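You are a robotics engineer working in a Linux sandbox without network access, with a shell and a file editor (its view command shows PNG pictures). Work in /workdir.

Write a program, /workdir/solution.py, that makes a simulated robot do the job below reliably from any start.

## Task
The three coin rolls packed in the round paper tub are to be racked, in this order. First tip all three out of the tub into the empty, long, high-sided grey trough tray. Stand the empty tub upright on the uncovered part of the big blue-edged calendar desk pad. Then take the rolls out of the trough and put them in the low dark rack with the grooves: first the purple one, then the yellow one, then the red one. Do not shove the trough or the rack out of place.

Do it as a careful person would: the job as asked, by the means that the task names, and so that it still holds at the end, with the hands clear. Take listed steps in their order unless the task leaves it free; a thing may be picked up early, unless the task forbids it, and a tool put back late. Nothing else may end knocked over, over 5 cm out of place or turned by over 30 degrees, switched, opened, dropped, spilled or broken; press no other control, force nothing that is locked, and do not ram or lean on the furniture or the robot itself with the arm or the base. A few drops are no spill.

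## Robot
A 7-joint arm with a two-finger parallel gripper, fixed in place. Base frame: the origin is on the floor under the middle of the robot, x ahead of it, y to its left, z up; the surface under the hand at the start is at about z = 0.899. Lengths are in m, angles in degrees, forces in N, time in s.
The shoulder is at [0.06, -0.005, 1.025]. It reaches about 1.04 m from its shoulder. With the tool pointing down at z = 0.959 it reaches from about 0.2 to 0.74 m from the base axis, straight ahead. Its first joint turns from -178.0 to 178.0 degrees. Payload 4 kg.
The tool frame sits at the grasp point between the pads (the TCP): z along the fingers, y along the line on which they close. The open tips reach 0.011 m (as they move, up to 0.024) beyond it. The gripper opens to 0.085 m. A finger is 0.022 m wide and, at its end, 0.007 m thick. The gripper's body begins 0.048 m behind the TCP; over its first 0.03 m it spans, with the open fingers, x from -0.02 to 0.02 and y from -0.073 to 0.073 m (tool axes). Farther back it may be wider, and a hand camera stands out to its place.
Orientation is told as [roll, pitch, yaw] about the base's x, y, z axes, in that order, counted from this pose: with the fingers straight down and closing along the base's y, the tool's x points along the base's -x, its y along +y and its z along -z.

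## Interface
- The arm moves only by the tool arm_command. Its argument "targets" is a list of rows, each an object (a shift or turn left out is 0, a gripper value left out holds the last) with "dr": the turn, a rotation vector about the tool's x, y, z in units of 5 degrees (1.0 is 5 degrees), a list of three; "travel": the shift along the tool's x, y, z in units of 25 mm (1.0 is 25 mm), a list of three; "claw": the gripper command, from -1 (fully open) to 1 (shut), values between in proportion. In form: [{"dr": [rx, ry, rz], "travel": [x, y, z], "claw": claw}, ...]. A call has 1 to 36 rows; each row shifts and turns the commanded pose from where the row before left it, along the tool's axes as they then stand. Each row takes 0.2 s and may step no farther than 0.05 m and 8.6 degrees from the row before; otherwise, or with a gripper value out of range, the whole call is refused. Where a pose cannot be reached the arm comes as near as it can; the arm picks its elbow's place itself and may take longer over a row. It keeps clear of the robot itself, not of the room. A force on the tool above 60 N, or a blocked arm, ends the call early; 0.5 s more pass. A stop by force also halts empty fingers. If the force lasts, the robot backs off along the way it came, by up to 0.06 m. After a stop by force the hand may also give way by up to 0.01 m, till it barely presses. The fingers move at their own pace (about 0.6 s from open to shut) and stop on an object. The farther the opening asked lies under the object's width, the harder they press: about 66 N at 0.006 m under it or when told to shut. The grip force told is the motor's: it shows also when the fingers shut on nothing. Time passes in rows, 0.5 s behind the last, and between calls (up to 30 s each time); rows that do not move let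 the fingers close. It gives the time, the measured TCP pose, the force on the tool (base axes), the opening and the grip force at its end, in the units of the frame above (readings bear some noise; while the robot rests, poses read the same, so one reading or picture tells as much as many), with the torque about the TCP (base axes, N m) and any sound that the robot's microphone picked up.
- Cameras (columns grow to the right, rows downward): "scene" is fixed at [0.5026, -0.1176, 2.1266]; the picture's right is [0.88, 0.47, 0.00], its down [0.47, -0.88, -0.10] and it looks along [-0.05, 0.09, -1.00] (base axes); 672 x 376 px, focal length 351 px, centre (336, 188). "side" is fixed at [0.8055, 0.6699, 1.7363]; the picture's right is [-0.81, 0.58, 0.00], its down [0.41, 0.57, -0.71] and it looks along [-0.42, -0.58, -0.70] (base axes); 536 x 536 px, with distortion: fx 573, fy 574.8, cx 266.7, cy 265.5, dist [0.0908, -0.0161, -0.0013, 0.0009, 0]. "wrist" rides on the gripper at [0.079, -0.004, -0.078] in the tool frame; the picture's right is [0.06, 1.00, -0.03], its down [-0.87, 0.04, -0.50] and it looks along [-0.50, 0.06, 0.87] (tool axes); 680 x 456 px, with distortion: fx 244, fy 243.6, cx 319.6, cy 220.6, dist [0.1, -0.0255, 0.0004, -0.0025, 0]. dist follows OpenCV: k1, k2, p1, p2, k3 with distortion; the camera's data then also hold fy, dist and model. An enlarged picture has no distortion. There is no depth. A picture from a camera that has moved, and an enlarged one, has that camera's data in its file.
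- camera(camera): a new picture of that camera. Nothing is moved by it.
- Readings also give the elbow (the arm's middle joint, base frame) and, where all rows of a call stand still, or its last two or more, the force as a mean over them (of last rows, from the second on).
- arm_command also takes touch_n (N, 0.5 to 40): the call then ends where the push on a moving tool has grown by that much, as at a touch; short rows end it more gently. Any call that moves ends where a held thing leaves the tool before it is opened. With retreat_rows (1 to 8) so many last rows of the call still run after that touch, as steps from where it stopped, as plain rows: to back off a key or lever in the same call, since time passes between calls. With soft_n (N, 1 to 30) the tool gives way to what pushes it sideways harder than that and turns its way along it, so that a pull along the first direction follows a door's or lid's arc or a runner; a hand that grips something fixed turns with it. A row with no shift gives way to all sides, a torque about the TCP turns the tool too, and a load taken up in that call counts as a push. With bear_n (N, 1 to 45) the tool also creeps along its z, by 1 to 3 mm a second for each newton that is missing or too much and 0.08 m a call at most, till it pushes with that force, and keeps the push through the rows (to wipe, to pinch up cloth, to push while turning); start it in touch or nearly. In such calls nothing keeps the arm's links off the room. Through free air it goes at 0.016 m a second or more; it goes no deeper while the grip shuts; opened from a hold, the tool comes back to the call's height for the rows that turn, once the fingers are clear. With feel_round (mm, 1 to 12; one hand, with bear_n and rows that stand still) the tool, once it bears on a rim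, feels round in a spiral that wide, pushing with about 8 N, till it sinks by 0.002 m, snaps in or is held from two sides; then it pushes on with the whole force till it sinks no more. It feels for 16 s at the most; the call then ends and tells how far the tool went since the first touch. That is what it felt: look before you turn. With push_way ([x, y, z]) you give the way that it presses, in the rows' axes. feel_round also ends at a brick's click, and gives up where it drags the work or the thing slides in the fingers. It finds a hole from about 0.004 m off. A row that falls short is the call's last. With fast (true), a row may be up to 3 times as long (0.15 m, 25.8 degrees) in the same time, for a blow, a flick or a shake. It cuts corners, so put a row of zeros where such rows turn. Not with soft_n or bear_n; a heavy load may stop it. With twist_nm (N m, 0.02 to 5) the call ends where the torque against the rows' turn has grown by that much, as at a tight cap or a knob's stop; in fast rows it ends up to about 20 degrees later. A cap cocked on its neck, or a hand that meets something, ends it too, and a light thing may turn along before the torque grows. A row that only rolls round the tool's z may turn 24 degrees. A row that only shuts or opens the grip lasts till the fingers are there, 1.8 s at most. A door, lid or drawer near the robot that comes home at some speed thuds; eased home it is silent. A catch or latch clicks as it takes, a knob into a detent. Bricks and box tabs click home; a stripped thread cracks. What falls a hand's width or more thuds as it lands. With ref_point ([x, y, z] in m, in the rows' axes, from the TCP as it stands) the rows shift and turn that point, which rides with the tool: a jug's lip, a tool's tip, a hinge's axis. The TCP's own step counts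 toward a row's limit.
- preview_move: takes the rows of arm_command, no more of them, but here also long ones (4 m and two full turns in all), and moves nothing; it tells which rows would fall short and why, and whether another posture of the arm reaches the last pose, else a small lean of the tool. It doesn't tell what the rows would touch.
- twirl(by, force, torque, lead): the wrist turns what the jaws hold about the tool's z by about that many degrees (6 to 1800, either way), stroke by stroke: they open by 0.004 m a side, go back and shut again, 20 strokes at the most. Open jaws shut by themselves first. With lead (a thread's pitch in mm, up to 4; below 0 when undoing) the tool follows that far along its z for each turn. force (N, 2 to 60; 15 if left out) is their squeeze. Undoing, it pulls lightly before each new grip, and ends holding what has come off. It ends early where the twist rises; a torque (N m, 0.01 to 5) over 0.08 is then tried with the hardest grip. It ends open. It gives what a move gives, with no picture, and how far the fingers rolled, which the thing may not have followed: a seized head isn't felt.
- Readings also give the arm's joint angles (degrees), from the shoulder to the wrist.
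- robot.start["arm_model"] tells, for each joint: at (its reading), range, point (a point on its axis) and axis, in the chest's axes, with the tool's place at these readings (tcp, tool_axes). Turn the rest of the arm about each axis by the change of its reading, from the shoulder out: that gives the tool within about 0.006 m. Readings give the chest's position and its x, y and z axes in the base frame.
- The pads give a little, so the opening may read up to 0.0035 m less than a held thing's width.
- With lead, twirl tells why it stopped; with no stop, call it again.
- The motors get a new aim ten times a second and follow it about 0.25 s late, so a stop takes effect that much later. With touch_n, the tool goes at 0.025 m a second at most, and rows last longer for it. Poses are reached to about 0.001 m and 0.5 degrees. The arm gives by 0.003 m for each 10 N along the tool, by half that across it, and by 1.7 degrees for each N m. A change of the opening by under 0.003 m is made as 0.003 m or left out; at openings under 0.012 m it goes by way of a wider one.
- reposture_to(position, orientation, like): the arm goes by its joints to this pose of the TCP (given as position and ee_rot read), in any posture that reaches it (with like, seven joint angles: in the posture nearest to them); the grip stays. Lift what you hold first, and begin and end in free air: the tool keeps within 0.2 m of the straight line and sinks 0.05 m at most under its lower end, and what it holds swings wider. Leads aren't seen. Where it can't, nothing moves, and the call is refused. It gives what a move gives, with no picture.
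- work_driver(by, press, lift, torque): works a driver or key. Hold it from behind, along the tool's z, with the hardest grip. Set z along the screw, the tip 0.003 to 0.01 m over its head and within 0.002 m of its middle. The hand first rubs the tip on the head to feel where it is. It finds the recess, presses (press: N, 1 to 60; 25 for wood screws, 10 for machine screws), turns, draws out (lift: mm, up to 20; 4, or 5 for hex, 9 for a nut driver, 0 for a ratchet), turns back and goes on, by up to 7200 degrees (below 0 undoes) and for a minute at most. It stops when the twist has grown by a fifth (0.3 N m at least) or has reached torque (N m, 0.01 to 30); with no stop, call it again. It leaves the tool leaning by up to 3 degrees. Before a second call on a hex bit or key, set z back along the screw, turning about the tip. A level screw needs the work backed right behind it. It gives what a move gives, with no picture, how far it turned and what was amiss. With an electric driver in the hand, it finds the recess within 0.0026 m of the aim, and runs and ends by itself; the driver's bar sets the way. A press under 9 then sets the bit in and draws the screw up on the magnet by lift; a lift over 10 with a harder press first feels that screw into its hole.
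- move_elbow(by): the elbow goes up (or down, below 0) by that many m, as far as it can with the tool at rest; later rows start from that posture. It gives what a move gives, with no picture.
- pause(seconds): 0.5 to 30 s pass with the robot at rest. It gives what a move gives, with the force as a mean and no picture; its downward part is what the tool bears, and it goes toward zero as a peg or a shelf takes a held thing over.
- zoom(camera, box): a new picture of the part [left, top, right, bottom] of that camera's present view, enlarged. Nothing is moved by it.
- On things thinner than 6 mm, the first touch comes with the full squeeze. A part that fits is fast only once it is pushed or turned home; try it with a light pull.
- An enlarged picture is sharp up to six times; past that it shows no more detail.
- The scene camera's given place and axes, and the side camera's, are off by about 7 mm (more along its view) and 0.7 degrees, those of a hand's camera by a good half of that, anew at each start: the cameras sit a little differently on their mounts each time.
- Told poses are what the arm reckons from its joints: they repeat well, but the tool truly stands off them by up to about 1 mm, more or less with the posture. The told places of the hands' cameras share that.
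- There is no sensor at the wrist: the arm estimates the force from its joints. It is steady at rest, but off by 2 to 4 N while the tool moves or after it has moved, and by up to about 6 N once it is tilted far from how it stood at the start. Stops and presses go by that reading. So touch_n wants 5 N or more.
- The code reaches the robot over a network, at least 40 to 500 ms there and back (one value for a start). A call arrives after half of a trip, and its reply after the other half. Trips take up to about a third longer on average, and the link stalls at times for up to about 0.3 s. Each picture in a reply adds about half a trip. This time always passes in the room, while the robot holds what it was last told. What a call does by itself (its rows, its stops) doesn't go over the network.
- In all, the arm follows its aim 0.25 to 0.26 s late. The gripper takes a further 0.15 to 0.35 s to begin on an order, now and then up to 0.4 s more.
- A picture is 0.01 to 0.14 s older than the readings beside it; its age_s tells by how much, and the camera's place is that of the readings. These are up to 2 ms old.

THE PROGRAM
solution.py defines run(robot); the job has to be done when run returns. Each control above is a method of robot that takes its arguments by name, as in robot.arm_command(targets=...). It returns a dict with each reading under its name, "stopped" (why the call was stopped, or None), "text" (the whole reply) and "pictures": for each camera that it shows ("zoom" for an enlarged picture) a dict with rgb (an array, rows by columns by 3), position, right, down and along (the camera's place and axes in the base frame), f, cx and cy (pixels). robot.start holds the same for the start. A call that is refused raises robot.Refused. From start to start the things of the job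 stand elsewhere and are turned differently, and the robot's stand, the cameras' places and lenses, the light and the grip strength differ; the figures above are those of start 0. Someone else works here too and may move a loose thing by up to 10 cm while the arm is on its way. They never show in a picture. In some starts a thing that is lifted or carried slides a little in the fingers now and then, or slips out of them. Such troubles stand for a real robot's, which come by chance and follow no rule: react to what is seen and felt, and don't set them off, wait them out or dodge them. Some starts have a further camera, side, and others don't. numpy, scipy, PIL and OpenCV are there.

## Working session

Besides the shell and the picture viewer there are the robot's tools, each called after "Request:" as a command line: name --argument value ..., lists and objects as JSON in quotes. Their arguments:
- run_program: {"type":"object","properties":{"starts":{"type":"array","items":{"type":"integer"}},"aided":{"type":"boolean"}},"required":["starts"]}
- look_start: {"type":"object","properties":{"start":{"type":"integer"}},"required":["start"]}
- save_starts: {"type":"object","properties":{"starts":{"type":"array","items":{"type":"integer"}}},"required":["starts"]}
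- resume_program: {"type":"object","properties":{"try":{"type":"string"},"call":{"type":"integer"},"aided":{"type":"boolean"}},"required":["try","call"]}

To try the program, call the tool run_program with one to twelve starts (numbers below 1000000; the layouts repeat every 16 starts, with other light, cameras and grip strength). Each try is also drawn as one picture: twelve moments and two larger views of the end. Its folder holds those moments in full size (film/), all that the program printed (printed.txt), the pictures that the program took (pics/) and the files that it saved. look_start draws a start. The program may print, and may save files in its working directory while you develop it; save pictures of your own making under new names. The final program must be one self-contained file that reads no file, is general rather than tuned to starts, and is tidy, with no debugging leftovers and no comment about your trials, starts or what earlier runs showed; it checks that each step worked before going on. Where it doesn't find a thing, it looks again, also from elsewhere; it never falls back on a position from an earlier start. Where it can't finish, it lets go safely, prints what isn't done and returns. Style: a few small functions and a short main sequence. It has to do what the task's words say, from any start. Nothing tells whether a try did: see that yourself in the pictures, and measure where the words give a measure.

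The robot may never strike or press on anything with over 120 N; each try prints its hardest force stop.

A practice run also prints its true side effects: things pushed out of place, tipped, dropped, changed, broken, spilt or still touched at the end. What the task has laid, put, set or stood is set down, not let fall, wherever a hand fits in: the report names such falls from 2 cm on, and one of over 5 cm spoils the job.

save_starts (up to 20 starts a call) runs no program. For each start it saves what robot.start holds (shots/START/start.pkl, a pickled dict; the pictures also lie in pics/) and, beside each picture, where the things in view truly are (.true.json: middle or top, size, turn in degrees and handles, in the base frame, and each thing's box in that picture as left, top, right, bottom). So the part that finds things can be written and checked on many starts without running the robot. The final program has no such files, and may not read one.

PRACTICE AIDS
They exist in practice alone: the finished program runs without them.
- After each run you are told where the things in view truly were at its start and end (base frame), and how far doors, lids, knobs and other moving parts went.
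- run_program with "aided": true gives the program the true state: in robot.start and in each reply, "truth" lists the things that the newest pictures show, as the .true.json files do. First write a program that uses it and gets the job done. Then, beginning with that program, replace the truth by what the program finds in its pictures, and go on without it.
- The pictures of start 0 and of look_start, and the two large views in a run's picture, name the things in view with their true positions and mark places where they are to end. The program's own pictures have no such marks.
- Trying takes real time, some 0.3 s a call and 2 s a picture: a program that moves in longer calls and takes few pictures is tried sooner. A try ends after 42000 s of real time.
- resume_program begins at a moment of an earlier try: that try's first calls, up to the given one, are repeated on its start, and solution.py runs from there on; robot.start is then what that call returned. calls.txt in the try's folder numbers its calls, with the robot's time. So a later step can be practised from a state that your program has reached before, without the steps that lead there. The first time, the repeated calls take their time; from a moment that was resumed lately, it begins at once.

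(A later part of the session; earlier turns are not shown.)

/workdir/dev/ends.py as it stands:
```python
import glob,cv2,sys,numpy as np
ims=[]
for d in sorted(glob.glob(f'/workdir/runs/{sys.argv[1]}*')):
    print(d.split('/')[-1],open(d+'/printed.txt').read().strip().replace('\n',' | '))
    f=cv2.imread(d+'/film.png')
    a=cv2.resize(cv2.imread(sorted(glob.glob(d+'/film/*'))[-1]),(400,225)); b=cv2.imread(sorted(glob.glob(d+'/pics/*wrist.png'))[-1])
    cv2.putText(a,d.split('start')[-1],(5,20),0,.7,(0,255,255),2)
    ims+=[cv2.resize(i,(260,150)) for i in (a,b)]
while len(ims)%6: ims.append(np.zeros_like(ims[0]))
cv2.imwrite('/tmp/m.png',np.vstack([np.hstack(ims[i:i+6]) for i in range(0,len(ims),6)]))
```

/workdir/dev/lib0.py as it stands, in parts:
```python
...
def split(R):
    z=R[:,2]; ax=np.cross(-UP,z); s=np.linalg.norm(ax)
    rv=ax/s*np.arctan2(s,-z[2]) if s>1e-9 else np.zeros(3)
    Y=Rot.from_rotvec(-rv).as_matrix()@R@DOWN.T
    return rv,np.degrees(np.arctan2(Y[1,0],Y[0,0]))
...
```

View /tmp/m.png

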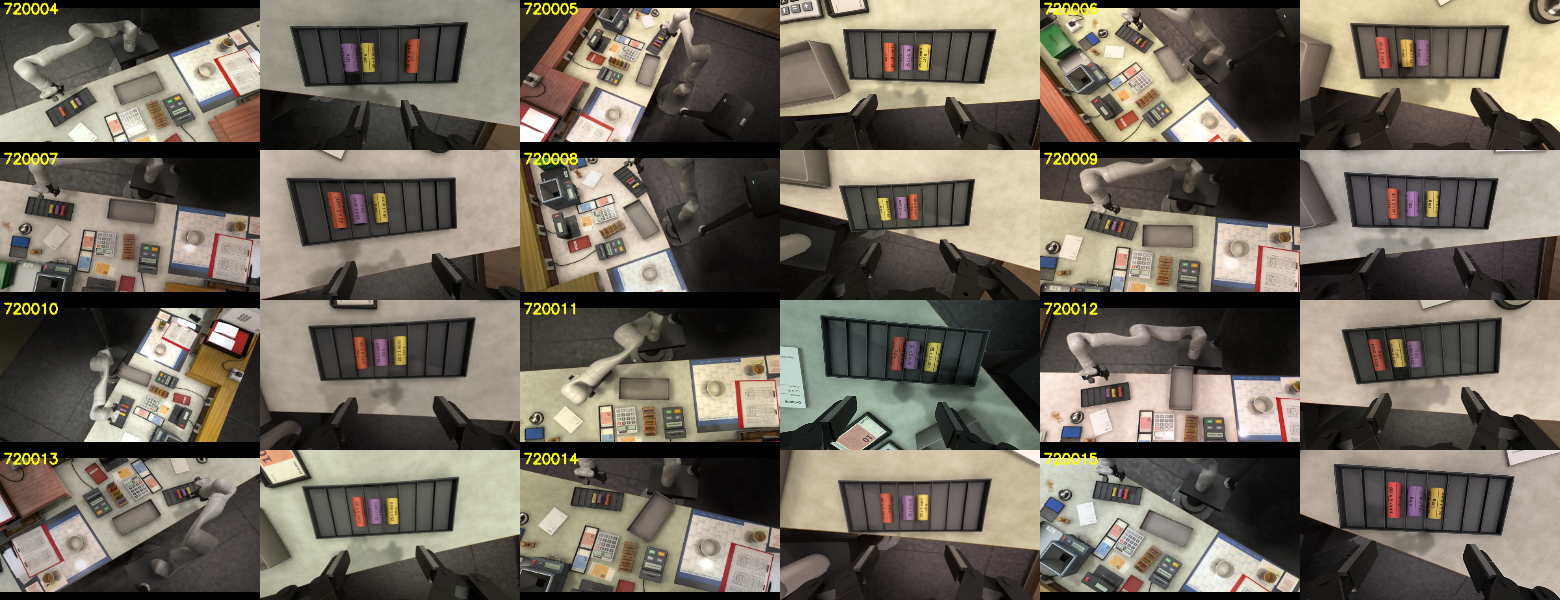

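Request:
run_program --starts '[836000,836001,836002,836003,836006,836007,836010,836012,836014,836026,836028,836030]'

```text
start 836000: the program ran to its end; ended at 309 s after 195 calls; force stops 0; side effects: none; picture: runs/072_start836000/film.png
truly, at the start (base frame, m): paper tub middle [0.473, 0.216, 0.934], turned -92.0 degrees; narrow tray middle [0.402, 0.0, 0.924], turned 16.0 degrees; desk pad top [0.463, 0.399, 0.902], turned -88.0 degrees; two euro coin roll middle [0.488, 0.218, 0.916], turned 94.0 degrees; coin roll tray middle [0.441, -0.396, 0.908], turned 87.0 degrees; one euro coin roll middle [0.457, 0.218, 0.915], turned -88.0 degrees; five cent coin roll middle [0.471, 0.216, 0.933], turned -86.0 degrees
truly, at the end (base frame, m): paper tub middle [0.48, 0.44, 0.937], turned -130.0 degrees; narrow tray middle [0.403, 0.0, 0.924], turned 16.0 degrees; desk pad top [0.463, 0.399, 0.902], turned -88.0 degrees; two euro coin roll middle [0.443, -0.376, 0.917], turned -3.0 degrees; coin roll tray middle [0.441, -0.396, 0.908], turned 87.0 degrees; one euro coin roll middle [0.44, -0.414, 0.915], turned 177.0 degrees; five cent coin roll middle [0.444, -0.334, 0.914], turned 177.0 degrees; ten euro banknote middle [0.619, -0.256, 0.904], its own corners [[0.557, -0.293, 0.903], [0.684, -0.285, 0.903], [0.68, -0.218, 0.903], [0.553, -0.226, 0.903]], 100% lying open; plus key middle [0.585, -0.19, 0.919], slid to -0.0 (shut 0.0, open 0.002); equals key middle [0.584, -0.162, 0.918], slid to -0.0 (shut 0.0, open 0.002); minus key middle [0.611, -0.189, 0.918], slid to -0.0 (shut 0.0, open 0.002); receipt pad middle [0.646, -0.556, 0.902], turned -103.0 degrees; three key middle [0.61, -0.161, 0.918], slid to -0.0 (shut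 0.0, open 0.002); times key middle [0.637, -0.188, 0.918], slid to -0.0 (shut 0.0, open 0.002); comma key middle [0.583, -0.134, 0.918], slid to -0.0 (shut 0.0, open 0.002); six key middle [0.636, -0.16, 0.918], slid to -0.0 (shut 0.0, open 0.002)
truly, parts that move: pay out key slides from 0 (shut) to 2 (open) mm: -0 at the start, -0 to -0 on the way, -0 at the end; plus five key slides from 0 (shut) to 2 (open) mm: -0 at the start, -0 to -0 on the way, -0 at the end; ok key slides from 0 (shut) to 2 (open) mm: -0 at the start, -0 to -0 on the way, -0 at the end; plus ten key slides from 0 (shut) to 2 (open) mm: -0 at the start, -0 to -0 on the way, -0 at the end; zero key slides from 0 (shut) to 2 (open) mm: -0 at the start, -0 to -0 on the way, -0 at the end; comma key slides from 0 (shut) to 2 (open) mm: -0 at the start, -0 to -0 on the way, -0 at the end; one key slides from 0 (shut) to 2 (open) mm: -0 at the start, -0 to -0 on the way, -0 at the end; equals key slides from 0 (shut) to 2 (open) mm: -0 at the start, -0 to -0 on the way, -0 at the end

start 836001: the program ran to its end; ended at 119 s after 83 calls; force stops 0; side effects: none; picture: runs/072_start836001/film.png
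truly, at the start (base frame, m): paper tub middle [0.531, 0.15, 0.933], turned -77.0 degrees; narrow tray middle [0.468, -0.067, 0.922], turned -7.0 degrees; desk pad top [0.536, 0.336, 0.901], turned -94.0 degrees; two euro coin roll middle [0.546, 0.154, 0.915], turned 103.0 degrees; coin roll tray middle [0.394, -0.59, 0.907], turned 98.0 degrees; one euro coin roll middle [0.517, 0.147, 0.914], turned 103.0 degrees; five cent coin roll middle [0.529, 0.15, 0.932], turned -77.0 degrees; player card middle [0.601, -0.083, 0.946], turned -88.0 degrees; player card middle [0.637, -0.082, 0.946], turned -88.0 degrees; ok key middle [0.646, 0.041, 0.931], slid to -0.0 (shut 0.0, open 0.002); zero key middle [0.599, -0.178, 0.917], slid to -0.0 (shut 0.0, open 0.002); player card middle [0.673, -0.08, 0.946], turned -88.0 degrees; comma key middle [0.597, -0.206, 0.917], slid to -0.0 (shut 0.0, open 0.002); pay out key middle [0.65, 0.093, 0.931], slid to -0.0 (shut 0.0, open 0.002); one key middle [0.625, -0.18, 0.917], slid to -0.0 (shut 0.0, open 0.002); equals key middle [0.595, -0.234, 0.917], slid to -0.0 (shut 0.0, open 0.002)
truly, at the end (base frame, m): paper tub middle [0.531, 0.15, 0.933], turned -77.0 degrees; narrow tray middle [0.468, -0.067, 0.922], turned -7.0 degrees; desk pad top [0.536, 0.336, 0.901], turned -94.0 degrees; two euro coin roll middle [0.546, 0.154, 0.915], turned 103.0 degrees; coin roll tray middle [0.394, -0.59, 0.907], turned 98.0 degrees; one euro coin roll middle [0.517, 0.147, 0.914], turned 103.0 degrees; five cent coin roll middle [0.529, 0.15, 0.932], turned -77.0 degrees; desk pad middle [0.59, 0.507, 0.899], turned -94.0 degrees; mug middle [0.454, 0.608, 0.943], turned 125.0 degrees; pay out key middle [0.65, 0.093, 0.931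], slid to -0.0 (shut 0.0, open 0.002); plus five key middle [0.688, 0.09, 0.931], slid to -0.0 (shut 0.0, open 0.002); tally sheet middle [0.423, 0.617, 0.901], its own corners [[0.375, 0.694, 0.901], [0.366, 0.546, 0.901], [0.471, 0.54, 0.901], [0.48, 0.687, 0.901]], 100% lying open; flat file middle [0.678, 0.583, 0.905], turned -98.0 degrees; cash form middle [0.681, 0.595, 0.906], its own corners [[0.548, 0.718, 0.906], [0.52, 0.51, 0.906], [0.815, 0.471, 0.906], [0.842, 0.679, 0.906]], 100% lying open; ok key middle [0.646, 0.041, 0.931], slid to -0.0 (shut 0.0, open 0.002); plus ten key middle [0.683, 0.038, 0.931], slid to -0.0 (shut 0.0, open 0.002)
truly, parts that move: ok key slides from 0 (shut) to 2 (open) mm: -0 at the start, -0 to -0 on the way, -0 at the end; zero key slides from 0 (shut) to 2 (open) mm: -0 at the start, -0 to -0 on the way, -0 at the end; comma key slides from 0 (shut) to 2 (open) mm: -0 at the start, -0 to -0 on the way, -0 at the end; pay out key slides from 0 (shut) to 2 (open) mm: -0 at the start, -0 to -0 on the way, -0 at the end; one key slides from 0 (shut) to 2 (open) mm: -0 at the start, -0 to -0 on the way, -0 at the end; equals key slides from 0 (shut) to 2 (open) mm: -0 at the start, -0 to -0 on the way, -0 at the end; plus five key slides from 0 (shut) to 2 (open) mm: -0 at the start, -0 to -0 on the way, -0 at the end; plus ten key slides from 0 (shut) to 2 (open) mm: -0 at the start, -0 to -0 on the way, -0 at the end
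Stopped: the desk pad was not found. Not done: measuring the counter, tipping the rolls into the trough, standing the tub on the desk pad, racking the rolls.

start 836002: the program ran to its end; ended at 302 s after 230 calls; force stops 0; side effects: none; picture: runs/072_start836002/film.png
truly, at the start (base frame, m): paper tub middle [0.537, 0.134, 0.925], turned -85.0 degrees; narrow tray middle [0.483, -0.114, 0.914], turned 5.0 degrees; desk pad top [0.545, 0.324, 0.893], turned -89.0 degrees; two euro coin roll middle [0.551, 0.135, 0.907], turned 95.0 degrees; coin roll tray middle [0.496, -0.624, 0.899], turned 108.0 degrees; one euro coin roll middle [0.523, 0.132, 0.906], turned 95.0 degrees; five cent coin roll middle [0.535, 0.133, 0.925], turned -85.0 degrees; player card middle [0.63, -0.094, 0.938], turned -79.0 degrees; player card middle [0.666, -0.087, 0.938], turned -79.0 degrees; ok key middle [0.68, 0.039, 0.923], slid to -0.0 (shut 0.0, open 0.002); pay out key middle [0.679, 0.091, 0.923], slid to -0.0 (shut 0.0, open 0.002); player card middle [0.701, -0.08, 0.938], turned -79.0 degrees; plus ten key middle [0.718, 0.039, 0.923], slid to -0.0 (shut 0.0, open 0.002); plus five key middle [0.717, 0.091, 0.923], slid to -0.0 (shut 0.0, open 0.002); card rack middle [0.699, -0.081, 0.903], turned -79.0 degrees
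truly, at the end (base frame, m): paper tub middle [0.56, 0.345, 0.928], turned -128.0 degrees; narrow tray middle [0.483, -0.114, 0.914], turned 5.0 degrees; desk pad top [0.545, 0.324, 0.893], turned -89.0 degrees; two euro coin roll middle [0.476, -0.569, 0.907], turned 18.0 degrees; coin roll tray middle [0.494, -0.621, 0.899], turned 108.0 degrees; one euro coin roll middle [0.463, -0.53, 0.906], turned 18.0 degrees; five cent coin roll middle [0.5, -0.64, 0.905], turned -162.0 degrees; receipt pad middle [0.667, -0.597, 0.893], turned -71.0 degrees; bell button middle [0.67, -0.75, 0.95], slid to -0.0 (shut 0.0, open 0.005); desk bell middle [0.67, -0.75, 0.915], turned -89.0 degrees; ink pad middle [0.799, -0.759, 0.898], turned -89.0 degrees; rubber stamp middle [0.814, -0.644, 0.929], turned -81.0 degrees; ten euro banknote middle [0.686, -0.334, 0.895], its own corners [[0.624, -0.37, 0.894], [0.75, -0.365, 0.894], [0.748, -0.298, 0.894], [0.621, -0.303, 0.894]], 100% lying open; plus key middle [0.653, -0.267, 0.909], slid to -0.0 (shut 0.0, open 0.002)
truly, parts that move: ok key slides from 0 (shut) to 2 (open) mm: -0 at the start, -0 to -0 on the way, -0 at the end; pay out key slides from 0 (shut) to 2 (open) mm: -0 at the start, -0 to -0 on the way, -0 at the end; plus ten key slides from 0 (shut) to 2 (open) mm: -0 at the start, -0 to -0 on the way, -0 at the end; plus five key slides from 0 (shut) to 2 (open) mm: -0 at the start, -0 to -0 on the way, -0 at the end; zero key slides from 0 (shut) to 2 (open) mm: -0 at the start, -0 to -0 on the way, -0 at the end; comma key slides from 0 (shut) to 2 (open) mm: -0 at the start, -0 to -0 on the way, -0 at the end; equals key slides from 0 (shut) to 2 (open) mm: -0 at the start, -0 to -0 on the way, -0 at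 the end; one key slides from 0 (shut) to 2 (open) mm: -0 at the start, -0 to -0 on the way, -0 at the end
What the hand held slipped out at 262 s.

start 836003: the program ran to its end; ended at 410 s after 222 calls; force stops 0; side effects: none; picture: runs/072_start836003/film.png
truly, at the start (base frame, m): paper tub middle [0.535, 0.14, 0.938], turned -99.0 degrees; narrow tray middle [0.482, -0.081, 0.927], turned -6.0 degrees; desk pad top [0.56, 0.327, 0.906], turned -95.0 degrees; two euro coin roll middle [0.553, 0.137, 0.92], turned 87.0 degrees; coin roll tray middle [0.416, -0.57, 0.912], turned 71.0 degrees; one euro coin roll middle [0.521, 0.142, 0.919], turned 82.0 degrees; five cent coin roll middle [0.535, 0.14, 0.936], turned -95.0 degrees; player card middle [0.626, -0.076, 0.951], turned -95.0 degrees; ok key middle [0.664, 0.03, 0.936], slid to -0.0 (shut 0.0, open 0.002); pay out key middle [0.669, 0.082, 0.936], slid to -0.0 (shut 0.0, open 0.002); player card middle [0.662, -0.079, 0.951], turned -95.0 degrees; plus ten key middle [0.702, 0.027, 0.936], slid to -0.0 (shut 0.0, open 0.002); plus five key middle [0.707, 0.079, 0.936], slid to -0.0 (shut 0.0, open 0.002); player card middle [0.697, -0.083, 0.951], turned -95.0 degrees
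truly, at the end (base frame, m): paper tub middle [0.579, 0.348, 0.941], turned -130.0 degrees; narrow tray middle [0.482, -0.082, 0.927], turned -6.0 degrees; desk pad top [0.56, 0.327, 0.906], turned -95.0 degrees; two euro coin roll middle [0.42, -0.554, 0.92], turned -19.0 degrees; coin roll tray middle [0.416, -0.57, 0.912], turned 71.0 degrees; one euro coin roll middle [0.434, -0.518, 0.919], turned 161.0 degrees; five cent coin roll middle [0.446, -0.481, 0.918], turned 161.0 degrees; receipt pad middle [0.622, -0.633, 0.906], turned -83.0 degrees; desk bell middle [0.574, -0.754, 0.928], turned -95.0 degrees; ten euro banknote middle [0.633, -0.341, 0.908], its own corners [[0.567, -0.371, 0.907], [0.694, -0.379, 0.907], [0.698, -0.312, 0.907], [0.572, -0.304, 0.907]], 100% lying open; plus key middle [0.607, -0.272, 0.922], slid to -0.0 (shut 0.0, open 0.002); minus key middle [0.633, -0.274, 0.922], slid to -0.0 (shut 0.0, open 0.002); rubber stamp middle [0.728, -0.663, 0.942], turned -87.0 degrees; equals key middle [0.61, -0.244, 0.922], slid to -0.0 (shut 0.0, open 0.002); ink pad middle [0.702, -0.776, 0.911], turned -95.0 degrees; times key middle [0.659, -0.276, 0.922], slid to -0.0 (shut 0.0, open 0.002)
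truly, parts that move: ok key slides from 0 (shut) to 2 (open) mm: -0 at the start, -0 to -0 on the way, -0 at the end; pay out key slides from 0 (shut) to 2 (open) mm: -0 at the start, -0 to -0 on the way, -0 at the end; plus ten key slides from 0 (shut) to 2 (open) mm: -0 at the start, -0 to -0 on the way, -0 at the end; plus five key slides from 0 (shut) to 2 (open) mm: -0 at the start, -0 to -0 on the way, -0 at the end; zero key slides from 0 (shut) to 2 (open) mm: -0 at the start, -0 to -0 on the way, -0 at the end; comma key slides from 0 (shut) to 2 (open) mm: -0 at the start, -0 to -0 on the way, -0 at the end; one key slides from 0 (shut) to 2 (open) mm: -0 at the start, -0 to -0 on the way, -0 at the end; equals key slides from 0 (shut) to 2 (open) mm: -0 at the start, -0 to -0 on the way, -0 at the end

start 836006: the program ran to its end; ended at 431 s after 244 calls; force stops 0; side effects: none; picture: runs/072_start836006/film.png
truly, at the start (base frame, m): paper tub middle [0.524, 0.119, 0.935], turned -86.0 degrees; narrow tray middle [0.345, -0.193, 0.925], turned -16.0 degrees; desk pad top [0.54, 0.303, 0.903], turned -97.0 degrees; two euro coin roll middle [0.538, 0.12, 0.917], turned 94.0 degrees; coin roll tray middle [0.382, -0.561, 0.909], turned 98.0 degrees; one euro coin roll middle [0.51, 0.118, 0.916], turned 94.0 degrees; five cent coin roll middle [0.522, 0.119, 0.935], turned -86.0 degrees; pay out key middle [0.643, 0.055, 0.934], slid to -0.0 (shut 0.0, open 0.002); ok key middle [0.636, 0.003, 0.934], slid to -0.0 (shut 0.0, open 0.002); player card middle [0.605, -0.11, 0.948], turned -97.0 degrees; plus five key middle [0.68, 0.05, 0.934], slid to -0.0 (shut 0.0, open 0.002); plus ten key middle [0.674, -0.002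, 0.934], slid to -0.0 (shut 0.0, open 0.002); player card middle [0.641, -0.115, 0.948], turned -97.0 degrees
truly, at the end (base frame, m): paper tub middle [0.558, 0.323, 0.938], turned -130.0 degrees; narrow tray middle [0.345, -0.195, 0.925], turned -16.0 degrees; desk pad top [0.54, 0.303, 0.903], turned -97.0 degrees; two euro coin roll middle [0.379, -0.544, 0.917], turned 8.0 degrees; coin roll tray middle [0.382, -0.562, 0.909], turned 98.0 degrees; one euro coin roll middle [0.373, -0.507, 0.916], turned 8.0 degrees; five cent coin roll middle [0.383, -0.58, 0.916], turned -172.0 degrees; receipt pad middle [0.575, -0.588, 0.903], turned -141.0 degrees; bell button middle [0.524, -0.778, 0.96], slid to -0.0 (shut 0.0, open 0.005); desk bell middle [0.524, -0.778, 0.926], turned -97.0 degrees; ten euro banknote middle [0.594, -0.368, 0.905], its own corners [[0.528, -0.395, 0.905], [0.654, -0.407, 0.905], [0.661, -0.34, 0.905], [0.534, -0.328, 0.905]], 100% lying open; plus key middle [0.553, -0.294, 0.92], slid to -0.0 (shut 0.0, open 0.002); minus key middle [0.579, -0.296, 0.92], slid to -0.0 (shut 0.0, open 0.002); rubber stamp middle [0.681, -0.692, 0.939], turned -89.0 degrees; equals key middle [0.556, -0.266, 0.92], slid to -0.0 (shut 0.0, open 0.002); times key middle [0.605, -0.299, 0.92], slid to -0.0 (shut 0.0, open 0.002)
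truly, parts that move: pay out key slides from 0 (shut) to 2 (open) mm: -0 at the start, -0 to -0 on the way, -0 at the end; ok key slides from 0 (shut) to 2 (open) mm: -0 at the start, -0 to -0 on the way, -0 at the end; plus five key slides from 0 (shut) to 2 (open) mm: -0 at the start, -0 to -0 on the way, -0 at the end; plus ten key slides from 0 (shut) to 2 (open) mm: -0 at the start, -0 to -0 on the way, -0 at the end; zero key slides from 0 (shut) to 2 (open) mm: -0 at the start, -0 to -0 on the way, -0 at the end; comma key slides from 0 (shut) to 2 (open) mm: -0 at the start, -0 to -0 on the way, -0 at the end; equals key slides from 0 (shut) to 2 (open) mm: -0 at the start, -0 to -0 on the way, -0 at the end; plus key slides from 0 (shut) to 2 (open) mm: -0 at the start, -0 to -0 on the way, -0 at the end
What the hand held slipped out at 261 s.

start 836007: the program ran to its end; ended at 365 s after 276 calls; force stops 0; side effects: none; picture: runs/072_start836007/film.png
truly, at the start (base frame, m): paper tub middle [0.477, 0.179, 0.929], turned -84.0 degrees; narrow tray middle [0.393, -0.056, 0.919], turned 8.0 degrees; desk pad top [0.452, 0.368, 0.898], turned -83.0 degrees; two euro coin roll middle [0.491, 0.181, 0.911], turned 95.0 degrees; coin roll tray middle [0.511, -0.576, 0.904], turned -85.0 degrees; one euro coin roll middle [0.461, 0.177, 0.91], turned 95.0 degrees; five cent coin roll middle [0.475, 0.179, 0.929], turned -85.0 degrees; player card middle [0.57, -0.026, 0.942], turned -77.0 degrees; player card middle [0.605, -0.018, 0.942], turned -77.0 degrees; ok key middle [0.615, 0.099, 0.928], slid to -0.0 (shut 0.0, open 0.002); pay out key middle [0.609, 0.15, 0.928], slid to -0.0 (shut 0.0, open 0.002); player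 card middle [0.64, -0.011, 0.942], turned -77.0 degrees; plus ten key middle [0.653, 0.103, 0.928], slid to -0.0 (shut 0.0, open 0.002); plus five key middle [0.647, 0.155, 0.928], slid to -0.0 (shut 0.0, open 0.002); card rack middle [0.638, -0.011, 0.908], turned -77.0 degrees; player card middle [0.675, -0.003, 0.942], turned -77.0 degrees
truly, at the end (base frame, m): paper tub middle [0.462, 0.403, 0.932], turned -122.0 degrees; narrow tray middle [0.393, -0.057, 0.919], turned 8.0 degrees; desk pad top [0.452, 0.368, 0.898], turned -83.0 degrees; two euro coin roll middle [0.507, -0.556, 0.912], turned 5.0 degrees; coin roll tray middle [0.511, -0.57, 0.904], turned -85.0 degrees; one euro coin roll middle [0.503, -0.477, 0.91], turned 5.0 degrees; five cent coin roll middle [0.508, -0.518, 0.91], turned -175.0 degrees; bell button middle [0.688, -0.687, 0.954], slid to -0.0 (shut 0.0, open 0.005); receipt pad middle [0.696, -0.478, 0.898], turned -113.0 degrees; desk bell middle [0.688, -0.687, 0.92], turned -83.0 degrees; ten euro banknote middle [0.661, -0.272, 0.899], its own corners [[0.603, -0.314, 0.899], [0.728, -0.296, 0.899], [0.719, -0.23, 0.899], [0.593, -0.247, 0.899]], 100% lying open; rubber stamp middle [0.82, -0.566, 0.934], turned -75.0 degrees; plus key middle [0.602, -0.209, 0.914], slid to -0.0 (shut 0.0, open 0.002); ink pad middle [0.818, -0.682, 0.903], turned -83.0 degrees; minus key middle [0.628, -0.205, 0.914], slid to -0.0 (shut 0.0, open 0.002); equals key middle [0.598, -0.181, 0.914], slid to -0.0 (shut 0.0, open 0.002)
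truly, parts that move: ok key slides from 0 (shut) to 2 (open) mm: -0 at the start, -0 to -0 on the way, -0 at the end; pay out key slides from 0 (shut) to 2 (open) mm: -0 at the start, -0 to -0 on the way, -0 at the end; plus ten key slides from 0 (shut) to 2 (open) mm: -0 at the start, -0 to -0 on the way, -0 at the end; plus five key slides from 0 (shut) to 2 (open) mm: -0 at the start, -0 to -0 on the way, -0 at the end; zero key slides from 0 (shut) to 2 (open) mm: -0 at the start, -0 to -0 on the way, -0 at the end; comma key slides from 0 (shut) to 2 (open) mm: -0 at the start, -0 to -0 on the way, -0 at the end; one key slides from 0 (shut) to 2 (open) mm: -0 at the start, -0 to -0 on the way, -0 at the end; equals key slides from 0 (shut) to 2 (open) mm: -0 at the start, -0 to -0 on the way, -0 at the end
What the hand held slipped out at 256 s.
What the hand held slipped out at 323 s.

start 836010: the program ran to its end; ended at 310 s after 197 calls; force stops 0; side effects: none; picture: runs/072_start836010/film.png
truly, at the start (base frame, m): paper tub middle [0.452, 0.166, 0.943], turned -73.0 degrees; narrow tray middle [0.393, -0.018, 0.933], turned 100.0 degrees; desk pad top [0.446, 0.344, 0.912], turned -85.0 degrees; two euro coin roll middle [0.465, 0.17, 0.925], turned 107.0 degrees; coin roll tray middle [0.486, -0.384, 0.918], turned -81.0 degrees; one euro coin roll middle [0.439, 0.162, 0.924], turned 107.0 degrees; five cent coin roll middle [0.45, 0.165, 0.944], turned -73.0 degrees; player card middle [0.598, -0.045, 0.956], turned -85.0 degrees; zero key middle [0.605, -0.149, 0.928], slid to -0.0 (shut 0.0, open 0.002); comma key middle [0.609, -0.177, 0.928], slid to -0.0 (shut 0.0, open 0.002); player card middle [0.634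, -0.042, 0.956], turned -85.0 degrees; equals key middle [0.612, -0.204, 0.928], slid to -0.0 (shut 0.0, open 0.002); one key middle [0.631, -0.146, 0.928], slid to -0.0 (shut 0.0, open 0.002); plus key middle [0.615, -0.232, 0.928], slid to -0.0 (shut 0.0, open 0.002); two key middle [0.635, -0.174, 0.928], slid to -0.0 (shut 0.0, open 0.002); three key middle [0.638, -0.201, 0.928], slid to -0.0 (shut 0.0, open 0.002)
truly, at the end (base frame, m): paper tub middle [0.449, 0.349, 0.946], turned -128.0 degrees; narrow tray middle [0.393, -0.02, 0.933], turned 100.0 degrees; desk pad top [0.446, 0.344, 0.912], turned -85.0 degrees; two euro coin roll middle [0.484, -0.366, 0.926], turned 10.0 degrees; coin roll tray middle [0.486, -0.384, 0.918], turned -81.0 degrees; one euro coin roll middle [0.49, -0.402, 0.924], turned 9.0 degrees; five cent coin roll middle [0.477, -0.324, 0.924], turned -170.0 degrees; ten euro banknote middle [0.642, -0.299, 0.913], its own corners [[0.583, -0.34, 0.913], [0.709, -0.325, 0.913], [0.701, -0.259, 0.913], [0.575, -0.274, 0.913]], 100% lying open; plus key middle [0.615, -0.232, 0.928], slid to -0.0 (shut 0.0, open 0.002); equals key middle [0.612, -0.204, 0.928], slid to -0.0 (shut 0.0, open 0.002); minus key middle [0.641, -0.229, 0.928], slid to -0.0 (shut 0.0, open 0.002); comma key middle [0.609, -0.177, 0.928], slid to -0.0 (shut 0.0, open 0.002); three key middle [0.638, -0.201, 0.928], slid to -0.0 (shut 0.0, open 0.002); times key middle [0.667, -0.226, 0.928], slid to -0.0 (shut 0.0, open 0.002); two key middle [0.635, -0.174, 0.928], slid to -0.0 (shut 0.0, open 0.002); zero key middle [0.605, -0.149, 0.928], slid to -0.0 (shut 0.0, open 0.002)
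truly, parts that move: zero key slides from 0 (shut) to 2 (open) mm: -0 at the start, -0 to -0 on the way, -0 at the end; comma key slides from 0 (shut) to 2 (open) mm: -0 at the start, -0 to -0 on the way, -0 at the end; equals key slides from 0 (shut) to 2 (open) mm: -0 at the start, -0 to -0 on the way, -0 at the end; one key slides from 0 (shut) to 2 (open) mm: -0 at the start, -0 to -0 on the way, -0 at the end; plus key slides from 0 (shut) to 2 (open) mm: -0 at the start, -0 to -0 on the way, -0 at the end; two key slides from 0 (shut) to 2 (open) mm: -0 at the start, -0 to -0 on the way, -0 at the end; three key slides from 0 (shut) to 2 (open) mm: -0 at the start, -0 to -0 on the way, -0 at the end; pay out key slides from 0 (shut) to 2 (open) mm: -0 at the start, -0 to -0 on the way, -0 at the end

start 836012: the program ran to its end; ended at 328 s after 205 calls; force stops 0; side effects: none; picture: runs/072_start836012/film.png
truly, at the start (base frame, m): paper tub middle [0.495, 0.182, 0.935], turned -68.0 degrees; narrow tray middle [0.42, -0.083, 0.925], turned 91.0 degrees; desk pad top [0.482, 0.368, 0.903], turned -86.0 degrees; two euro coin roll middle [0.508, 0.189, 0.917], turned 112.0 degrees; coin roll tray middle [0.503, -0.555, 0.909], turned -75.0 degrees; one euro coin roll middle [0.479, 0.176, 0.916], turned 108.0 degrees; five cent coin roll middle [0.493, 0.172, 0.937], turned 128.0 degrees; player card middle [0.621, -0.009, 0.948], turned -91.0 degrees; ok key middle [0.633, 0.091, 0.934], slid to -0.0 (shut 0.0, open 0.002); pay out key middle [0.629, 0.143, 0.934], slid to -0.0 (shut 0.0, open 0.002); player card middle [0.657, -0.01, 0.948], turned -91.0 degrees; plus ten key middle [0.671, 0.094, 0.933], slid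 to -0.0 (shut 0.0, open 0.002); plus five key middle [0.667, 0.146, 0.934], slid to -0.0 (shut 0.0, open 0.002); player card middle [0.693, -0.011, 0.948], turned -91.0 degrees; zero key middle [0.618, -0.132, 0.92], slid to -0.0 (shut 0.0, open 0.002); comma key middle [0.62, -0.16, 0.92], slid to -0.0 (shut 0.0, open 0.002)
truly, at the end (base frame, m): paper tub middle [0.484, 0.372, 0.938], turned -138.0 degrees; narrow tray middle [0.42, -0.085, 0.925], turned 91.0 degrees; desk pad top [0.482, 0.368, 0.903], turned -86.0 degrees; two euro coin roll middle [0.491, -0.501, 0.918], turned 16.0 degrees; coin roll tray middle [0.503, -0.555, 0.909], turned -75.0 degrees; one euro coin roll middle [0.498, -0.536, 0.916], turned 16.0 degrees; five cent coin roll middle [0.478, -0.464, 0.915], turned 15.0 degrees; receipt pad middle [0.686, -0.547, 0.903], turned -62.0 degrees; desk bell middle [0.668, -0.697, 0.926], turned -86.0 degrees; ten euro banknote middle [0.66, -0.281, 0.905], its own corners [[0.6, -0.32, 0.904], [0.727, -0.308, 0.904], [0.72, -0.242, 0.904], [0.594, -0.253, 0.904]], 100% lying open; rubber stamp middle [0.806, -0.583, 0.939], turned -78.0 degrees; ink pad middle [0.798, -0.699, 0.908], turned -86.0 degrees; plus key middle [0.624, -0.216, 0.92], slid to -0.0 (shut 0.0, open 0.002); minus key middle [0.65, -0.214, 0.92], slid to -0.0 (shut 0.0, open 0.002); equals key middle [0.622, -0.188, 0.92], slid to -0.0 (shut 0.0, open 0.002); banknote tray middle [0.733, -0.276, 0.907], turned -86.0 degrees
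truly, parts that move: ok key slides from 0 (shut) to 2 (open) mm: -0 at the start, -0 to -0 on the way, -0 at the end; pay out key slides from 0 (shut) to 2 (open) mm: -0 at the start, -0 to -0 on the way, -0 at the end; plus ten key slides from 0 (shut) to 2 (open) mm: -0 at the start, -0 to -0 on the way, -0 at the end; plus five key slides from 0 (shut) to 2 (open) mm: -0 at the start, -0 to -0 on the way, -0 at the end; zero key slides from 0 (shut) to 2 (open) mm: -0 at the start, -0 to -0 on the way, -0 at the end; comma key slides from 0 (shut) to 2 (open) mm: -0 at the start, -0 to -0 on the way, -0 at the end; one key slides from 0 (shut) to 2 (open) mm: -0 at the start, -0 to -0 on the way, -0 at the end; equals key slides from 0 (shut) to 2 (open) mm: -0 at the start, -0 to -0 on the way, -0 at the end

start 836014: the program ran to its end; ended at 245 s after 197 calls; force stops 0; side effects: none; picture: runs/072_start836014/film.png
truly, at the start (base frame, m): paper tub middle [0.499, 0.083, 0.934], turned -85.0 degrees; narrow tray middle [0.394, -0.066, 0.924], turned 65.0 degrees; desk pad top [0.506, 0.265, 0.902], turned -96.0 degrees; two euro coin roll middle [0.513, 0.084, 0.916], turned 95.0 degrees; coin roll tray middle [0.321, -0.401, 0.908], turned 91.0 degrees; one euro coin roll middle [0.486, 0.082, 0.915], turned 95.0 degrees; five cent coin roll middle [0.497, 0.082, 0.934], turned -85.0 degrees; mug middle [0.43, 0.538, 0.944], turned 123.0 degrees; pay out key middle [0.614, 0.018, 0.933], slid to -0.0 (shut 0.0, open 0.002)
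truly, at the end (base frame, m): paper tub middle [0.535, 0.294, 0.937], turned -126.0 degrees; narrow tray middle [0.394, -0.067, 0.924], turned 65.0 degrees; desk pad top [0.506, 0.265, 0.902], turned -96.0 degrees; two euro coin roll middle [0.322, -0.381, 0.917], turned 0.0 degrees; coin roll tray middle [0.321, -0.401, 0.908], turned 91.0 degrees; one euro coin roll middle [0.321, -0.419, 0.916], turned 0.0 degrees; five cent coin roll middle [0.322, -0.352, 0.914], turned -179.0 degrees; plus key middle [0.549, -0.335, 0.919], slid to -0.0 (shut 0.0, open 0.002); equals key middle [0.552, -0.307, 0.919], slid to -0.0 (shut 0.0, open 0.002); comma key middle [0.555, -0.279, 0.919], slid to -0.0 (shut 0.0, open 0.002); ten euro banknote middle [0.574, -0.405, 0.904], its own corners [[0.508, -0.433, 0.904], [0.635, -0.443, 0.904], [0.64, -0.376, 0.904], [0.513, -0.367, 0.904]], 100% lying open; minus key middle [0.575, -0.337, 0.919], slid to -0.0 (shut 0.0, open 0.002); three key middle [0.578, -0.31, 0.919], slid to -0.0 (shut 0.0, open 0.002); zero key middle [0.557, -0.251, 0.919], slid to -0.0 (shut 0.0, open 0.002); two key middle [0.58, -0.282, 0.919], slid to -0.0 (shut 0.0, open 0.002); receipt pad middle [0.501, -0.631, 0.902], turned -117.0 degrees
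truly, parts that move: pay out key slides from 0 (shut) to 2 (open) mm: -0 at the start, -0 to -0 on the way, -0 at the end; plus five key slides from 0 (shut) to 2 (open) mm: -0 at the start, -0 to -0 on the way, -0 at the end; ok key slides from 0 (shut) to 2 (open) mm: -0 at the start, -0 to -0 on the way, -0 at the end; plus ten key slides from 0 (shut) to 2 (open) mm: -0 at the start, -0 to -0 on the way, -0 at the end; zero key slides from 0 (shut) to 2 (open) mm: -0 at the start, -0 to -0 on the way, -0 at the end; comma key slides from 0 (shut) to 2 (open) mm: -0 at the start, -0 to -0 on the way, -0 at the end; one key slides from 0 (shut) to 2 (open) mm: -0 at the start, -0 to -0 on the way, -0 at the end; equals key slides from 0 (shut) to 2 (open) mm: -0 at the start, -0 to -0 on the way, -0 at the end

start 836026: the program ran to its end; ended at 465 s after 259 calls; force stops 0; side effects: none; picture: runs/072_start836026/film.png
truly, at the start (base frame, m): paper tub middle [0.452, 0.166, 0.943], turned -73.0 degrees; narrow tray middle [0.393, -0.018, 0.933], turned 100.0 degrees; desk pad top [0.446, 0.344, 0.912], turned -85.0 degrees; two euro coin roll middle [0.465, 0.17, 0.925], turned 107.0 degrees; coin roll tray middle [0.486, -0.384, 0.918], turned -81.0 degrees; one euro coin roll middle [0.439, 0.162, 0.924], turned 107.0 degrees; five cent coin roll middle [0.45, 0.165, 0.943], turned -73.0 degrees; pay out key middle [0.599, 0.123, 0.942], slid to -0.0 (shut 0.0, open 0.002); ok key middle [0.604, 0.072, 0.942], slid to -0.0 (shut 0.0, open 0.002); plus five key middle [0.637, 0.127, 0.942], slid to -0.0 (shut 0.0, open 0.002); plus ten key middle [0.642, 0.075, 0.942], slid to -0.0 (shut 0.0, open 0.002); player card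 middle [0.598, -0.045, 0.956], turned -85.0 degrees; card terminal middle [0.669, 0.104, 0.937], turned -85.0 degrees; player card middle [0.634, -0.042, 0.956], turned -85.0 degrees; player card middle [0.67, -0.039, 0.956], turned -85.0 degrees; player card middle [0.705, -0.035, 0.956], turned -85.0 degrees
truly, at the end (base frame, m): paper tub middle [0.382, 0.385, 0.946], turned -84.0 degrees; narrow tray middle [0.393, -0.021, 0.933], turned 100.0 degrees; desk pad top [0.446, 0.344, 0.912], turned -85.0 degrees; two euro coin roll middle [0.484, -0.366, 0.926], turned 9.0 degrees; coin roll tray middle [0.486, -0.384, 0.918], turned -81.0 degrees; one euro coin roll middle [0.49, -0.401, 0.924], turned -171.0 degrees; five cent coin roll middle [0.478, -0.323, 0.924], turned -170.0 degrees; ten euro banknote middle [0.642, -0.299, 0.913], its own corners [[0.583, -0.34, 0.913], [0.709, -0.325, 0.913], [0.701, -0.259, 0.913], [0.575, -0.274, 0.913]], 100% lying open; plus key middle [0.615, -0.232, 0.928], slid to -0.0 (shut 0.0, open 0.002); equals key middle [0.612, -0.204, 0.928], slid to -0.0 (shut 0.0, open 0.002); minus key middle [0.641, -0.229, 0.928], slid to -0.0 (shut 0.0, open 0.002); comma key middle [0.609, -0.177, 0.928], slid to -0.0 (shut 0.0, open 0.002); three key middle [0.638, -0.201, 0.928], slid to -0.0 (shut 0.0, open 0.002); times key middle [0.667, -0.226, 0.928], slid to -0.0 (shut 0.0, open 0.002); zero key middle [0.605, -0.149, 0.928], slid to -0.0 (shut 0.0, open 0.002); two key middle [0.635, -0.174, 0.928], slid to -0.0 (shut 0.0, open 0.002)
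truly, parts that move: pay out key slides from 0 (shut) to 2 (open) mm: -0 at the start, -0 to -0 on the way, -0 at the end; ok key slides from 0 (shut) to 2 (open) mm: -0 at the start, -0 to -0 on the way, -0 at the end; plus five key slides from 0 (shut) to 2 (open) mm: -0 at the start, -0 to -0 on the way, -0 at the end; plus ten key slides from 0 (shut) to 2 (open) mm: -0 at the start, -0 to -0 on the way, -0 at the end; zero key slides from 0 (shut) to 2 (open) mm: -0 at the start, -0 to -0 on the way, -0 at the end; comma key slides from 0 (shut) to 2 (open) mm: -0 at the start, -0 to -0 on the way, -0 at the end; one key slides from 0 (shut) to 2 (open) mm: -0 at the start, -0 to -0 on the way, -0 at the end; plus key slides from 0 (shut) to 2 (open) mm: -0 at the start, -0 to -0 on the way, -0 at the end

start 836028: the program ran to its end; ended at 394 s after 201 calls; force stops 0; side effects: none; picture: runs/072_start836028/film.png
truly, at the start (base frame, m): paper tub middle [0.495, 0.183, 0.935], turned -68.0 degrees; narrow tray middle [0.42, -0.083, 0.925], turned 91.0 degrees; desk pad top [0.482, 0.368, 0.903], turned -86.0 degrees; two euro coin roll middle [0.508, 0.189, 0.917], turned 112.0 degrees; coin roll tray middle [0.503, -0.555, 0.909], turned -75.0 degrees; one euro coin roll middle [0.479, 0.176, 0.916], turned 108.0 degrees; five cent coin roll middle [0.493, 0.173, 0.937], turned 129.0 degrees
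truly, at the end (base frame, m): paper tub middle [0.497, 0.399, 0.938], turned -138.0 degrees; narrow tray middle [0.42, -0.089, 0.925], turned 92.0 degrees; desk pad top [0.482, 0.368, 0.903], turned -86.0 degrees; two euro coin roll middle [0.497, -0.537, 0.918], turned 15.0 degrees; coin roll tray middle [0.503, -0.555, 0.909], turned -75.0 degrees; one euro coin roll middle [0.489, -0.504, 0.916], turned 14.0 degrees; five cent coin roll middle [0.476, -0.46, 0.915], turned 15.0 degrees; receipt pad middle [0.686, -0.547, 0.903], turned -62.0 degrees; bell button middle [0.668, -0.697, 0.96], slid to -0.0 (shut 0.0, open 0.005); desk bell middle [0.668, -0.697, 0.926], turned -86.0 degrees; ten euro banknote middle [0.66, -0.281, 0.905], its own corners [[0.6, -0.32, 0.904], [0.727, -0.308, 0.904], [0.72, -0.242, 0.904], [0.594, -0.253, 0.904]], 100% lying open; rubber stamp middle [0.806, -0.583, 0.939], turned -78.0 degrees; ink pad middle [0.798, -0.699, 0.908], turned -86.0 degrees; plus key middle [0.624, -0.216, 0.92], slid to -0.0 (shut 0.0, open 0.002); minus key middle [0.65, -0.214, 0.92], slid to -0.0 (shut 0.0, open 0.002); equals key middle [0.622, -0.188, 0.92], slid to -0.0 (shut 0.0, open 0.002)
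truly, parts that move: pay out key slides from 0 (shut) to 2 (open) mm: -0 at the start, -0 to -0 on the way, -0 at the end; plus five key slides from 0 (shut) to 2 (open) mm: -0 at the start, -0 to -0 on the way, -0 at the end; ok key slides from 0 (shut) to 2 (open) mm: -0 at the start, -0 to -0 on the way, -0 at the end; plus ten key slides from 0 (shut) to 2 (open) mm: -0 at the start, -0 to -0 on the way, -0 at the end; zero key slides from 0 (shut) to 2 (open) mm: -0 at the start, -0 to -0 on the way, -0 at the end; comma key slides from 0 (shut) to 2 (open) mm: -0 at the start, -0 to -0 on the way, -0 at the end; one key slides from 0 (shut) to 2 (open) mm: -0 at the start, -0 to -0 on the way, -0 at the end; equals key slides from 0 (shut) to 2 (open) mm: -0 at the start, -0 to -0 on the way, -0 at the end

start 836030: the program ran to its end; ended at 287 s after 197 calls; force stops 0; side effects: none; picture: runs/072_start836030/film.png
truly, at the start (base frame, m): paper tub middle [0.499, 0.083, 0.934], turned -85.0 degrees; narrow tray middle [0.394, -0.066, 0.924], turned 65.0 degrees; desk pad top [0.506, 0.265, 0.902], turned -96.0 degrees; two euro coin roll middle [0.513, 0.084, 0.916], turned 95.0 degrees; coin roll tray middle [0.321, -0.401, 0.908], turned 91.0 degrees; one euro coin roll middle [0.486, 0.082, 0.915], turned 95.0 degrees; five cent coin roll middle [0.497, 0.082, 0.934], turned -85.0 degrees; player card middle [0.588, -0.158, 0.947], turned -93.0 degrees; zero key middle [0.557, -0.251, 0.919], slid to -0.0 (shut 0.0, open 0.002); comma key middle [0.555, -0.279, 0.919], slid to -0.0 (shut 0.0, open 0.002); equals key middle [0.552, -0.307, 0.919], slid to -0.0 (shut 0.0, open 0.002); one key middle [0.583, -0.254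, 0.919], slid to -0.0 (shut 0.0, open 0.002); player card middle [0.624, -0.16, 0.947], turned -93.0 degrees; plus key middle [0.549, -0.335, 0.919], slid to -0.0 (shut 0.0, open 0.002); two key middle [0.58, -0.282, 0.919], slid to -0.0 (shut 0.0, open 0.002); three key middle [0.578, -0.31, 0.919], slid to -0.0 (shut 0.0, open 0.002)
truly, at the end (base frame, m): paper tub middle [0.526, 0.276, 0.937], turned -132.0 degrees; narrow tray middle [0.391, -0.076, 0.924], turned 65.0 degrees; desk pad top [0.506, 0.265, 0.902], turned -96.0 degrees; two euro coin roll middle [0.322, -0.388, 0.917], turned 1.0 degrees; coin roll tray middle [0.322, -0.402, 0.908], turned 91.0 degrees; one euro coin roll middle [0.323, -0.426, 0.916], turned 1.0 degrees; five cent coin roll middle [0.319, -0.341, 0.915], turned -178.0 degrees; plus key middle [0.549, -0.335, 0.919], slid to -0.0 (shut 0.0, open 0.002); equals key middle [0.552, -0.307, 0.919], slid to -0.0 (shut 0.0, open 0.002); ten euro banknote middle [0.574, -0.405, 0.904], its own corners [[0.508, -0.433, 0.904], [0.635, -0.443, 0.904], [0.64, -0.376, 0.904], [0.513, -0.367, 0.904]], 100% lying open; comma key middle [0.555, -0.279, 0.919], slid to -0.0 (shut 0.0, open 0.002); minus key middle [0.575, -0.337, 0.919], slid to -0.0 (shut 0.0, open 0.002); three key middle [0.578, -0.31, 0.919], slid to -0.0 (shut 0.0, open 0.002); zero key middle [0.557, -0.251, 0.919], slid to -0.0 (shut 0.0, open 0.002); receipt pad middle [0.501, -0.631, 0.902], turned -117.0 degrees; two key middle [0.58, -0.282, 0.919], slid to -0.0 (shut 0.0, open 0.002)
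truly, parts that move: zero key slides from 0 (shut) to 2 (open) mm: -0 at the start, -0 to -0 on the way, -0 at the end; comma key slides from 0 (shut) to 2 (open) mm: -0 at the start, -0 to -0 on the way, -0 at the end; equals key slides from 0 (shut) to 2 (open) mm: -0 at the start, -0 to -0 on the way, -0 at the end; one key slides from 0 (shut) to 2 (open) mm: -0 at the start, -0 to -0 on the way, -0 at the end; plus key slides from 0 (shut) to 2 (open) mm: -0 at the start, -0 to -0 on the way, -0 at the end; two key slides from 0 (shut) to 2 (open) mm: -0 at the start, -0 to -0 on the way, -0 at the end; three key slides from 0 (shut) to 2 (open) mm: -0 at the start, -0 to -0 on the way, -0 at the end; pay out key slides from 0 (shut) to 2 (open) mm: -0 at the start, -0 to -0 on the way, -0 at the end
```

```bash
cd /workdir && python dev/ends.py 072; ls runs/072_start836001/pics/*.png; python - <<'E'
import glob,cv2,numpy as np
fs=sorted(glob.glob('/workdir/runs/072_start836001/pics/*.png'))
ims=[]
for f in fs:
    a=cv2.resize(cv2.imread(f),(320,210)); cv2.putText(a,f.split('/')[-1][:-4],(5,20),0,.6,(0,255,255),2); ims.append(a)
while len(ims)%5: ims.append(np.zeros_like(ims[0]))
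cv2.imwrite('/tmp/n.png',np.vstack([np.hstack(ims[i:i+5]) for i in range(0,len(ims),5)]))
E
```

```text
072_start836000 
072_start836001 Stopped: the desk pad was not found. Not done: measuring the counter, tipping the rolls into the trough, standing the tub on the desk pad, racking the rolls.
072_start836002 What the hand held slipped out at 262 s.
072_start836003 
072_start836006 What the hand held slipped out at 261 s.
072_start836007 What the hand held slipped out at 256 s. | What the hand held slipped out at 323 s.
072_start836010 
072_start836012 
072_start836014 
072_start836026 
072_start836028 
072_start836030 
runs/072_start836001/pics/000_scene.png
runs/072_start836001/pics/000_side.png
runs/072_start836001/pics/000_wrist.png
runs/072_start836001/pics/001_scene.png
runs/072_start836001/pics/008_wrist.png
runs/072_start836001/pics/016_wrist.png
runs/072_start836001/pics/023_wrist.png
runs/072_start836001/pics/030_wrist.png
runs/072_start836001/pics/037_wrist.png
runs/072_start836001/pics/044_wrist.png
runs/072_start836001/pics/051_wrist.png
runs/072_start836001/pics/058_wrist.png
runs/072_start836001/pics/066_wrist.png
runs/072_start836001/pics/073_wrist.png
runs/072_start836001/pics/074_scene.png
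runs/072_start836001/pics/081_wrist.png
runs/072_start836001/pics/090_wrist.png
runs/072_start836001/pics/097_wrist.png
```

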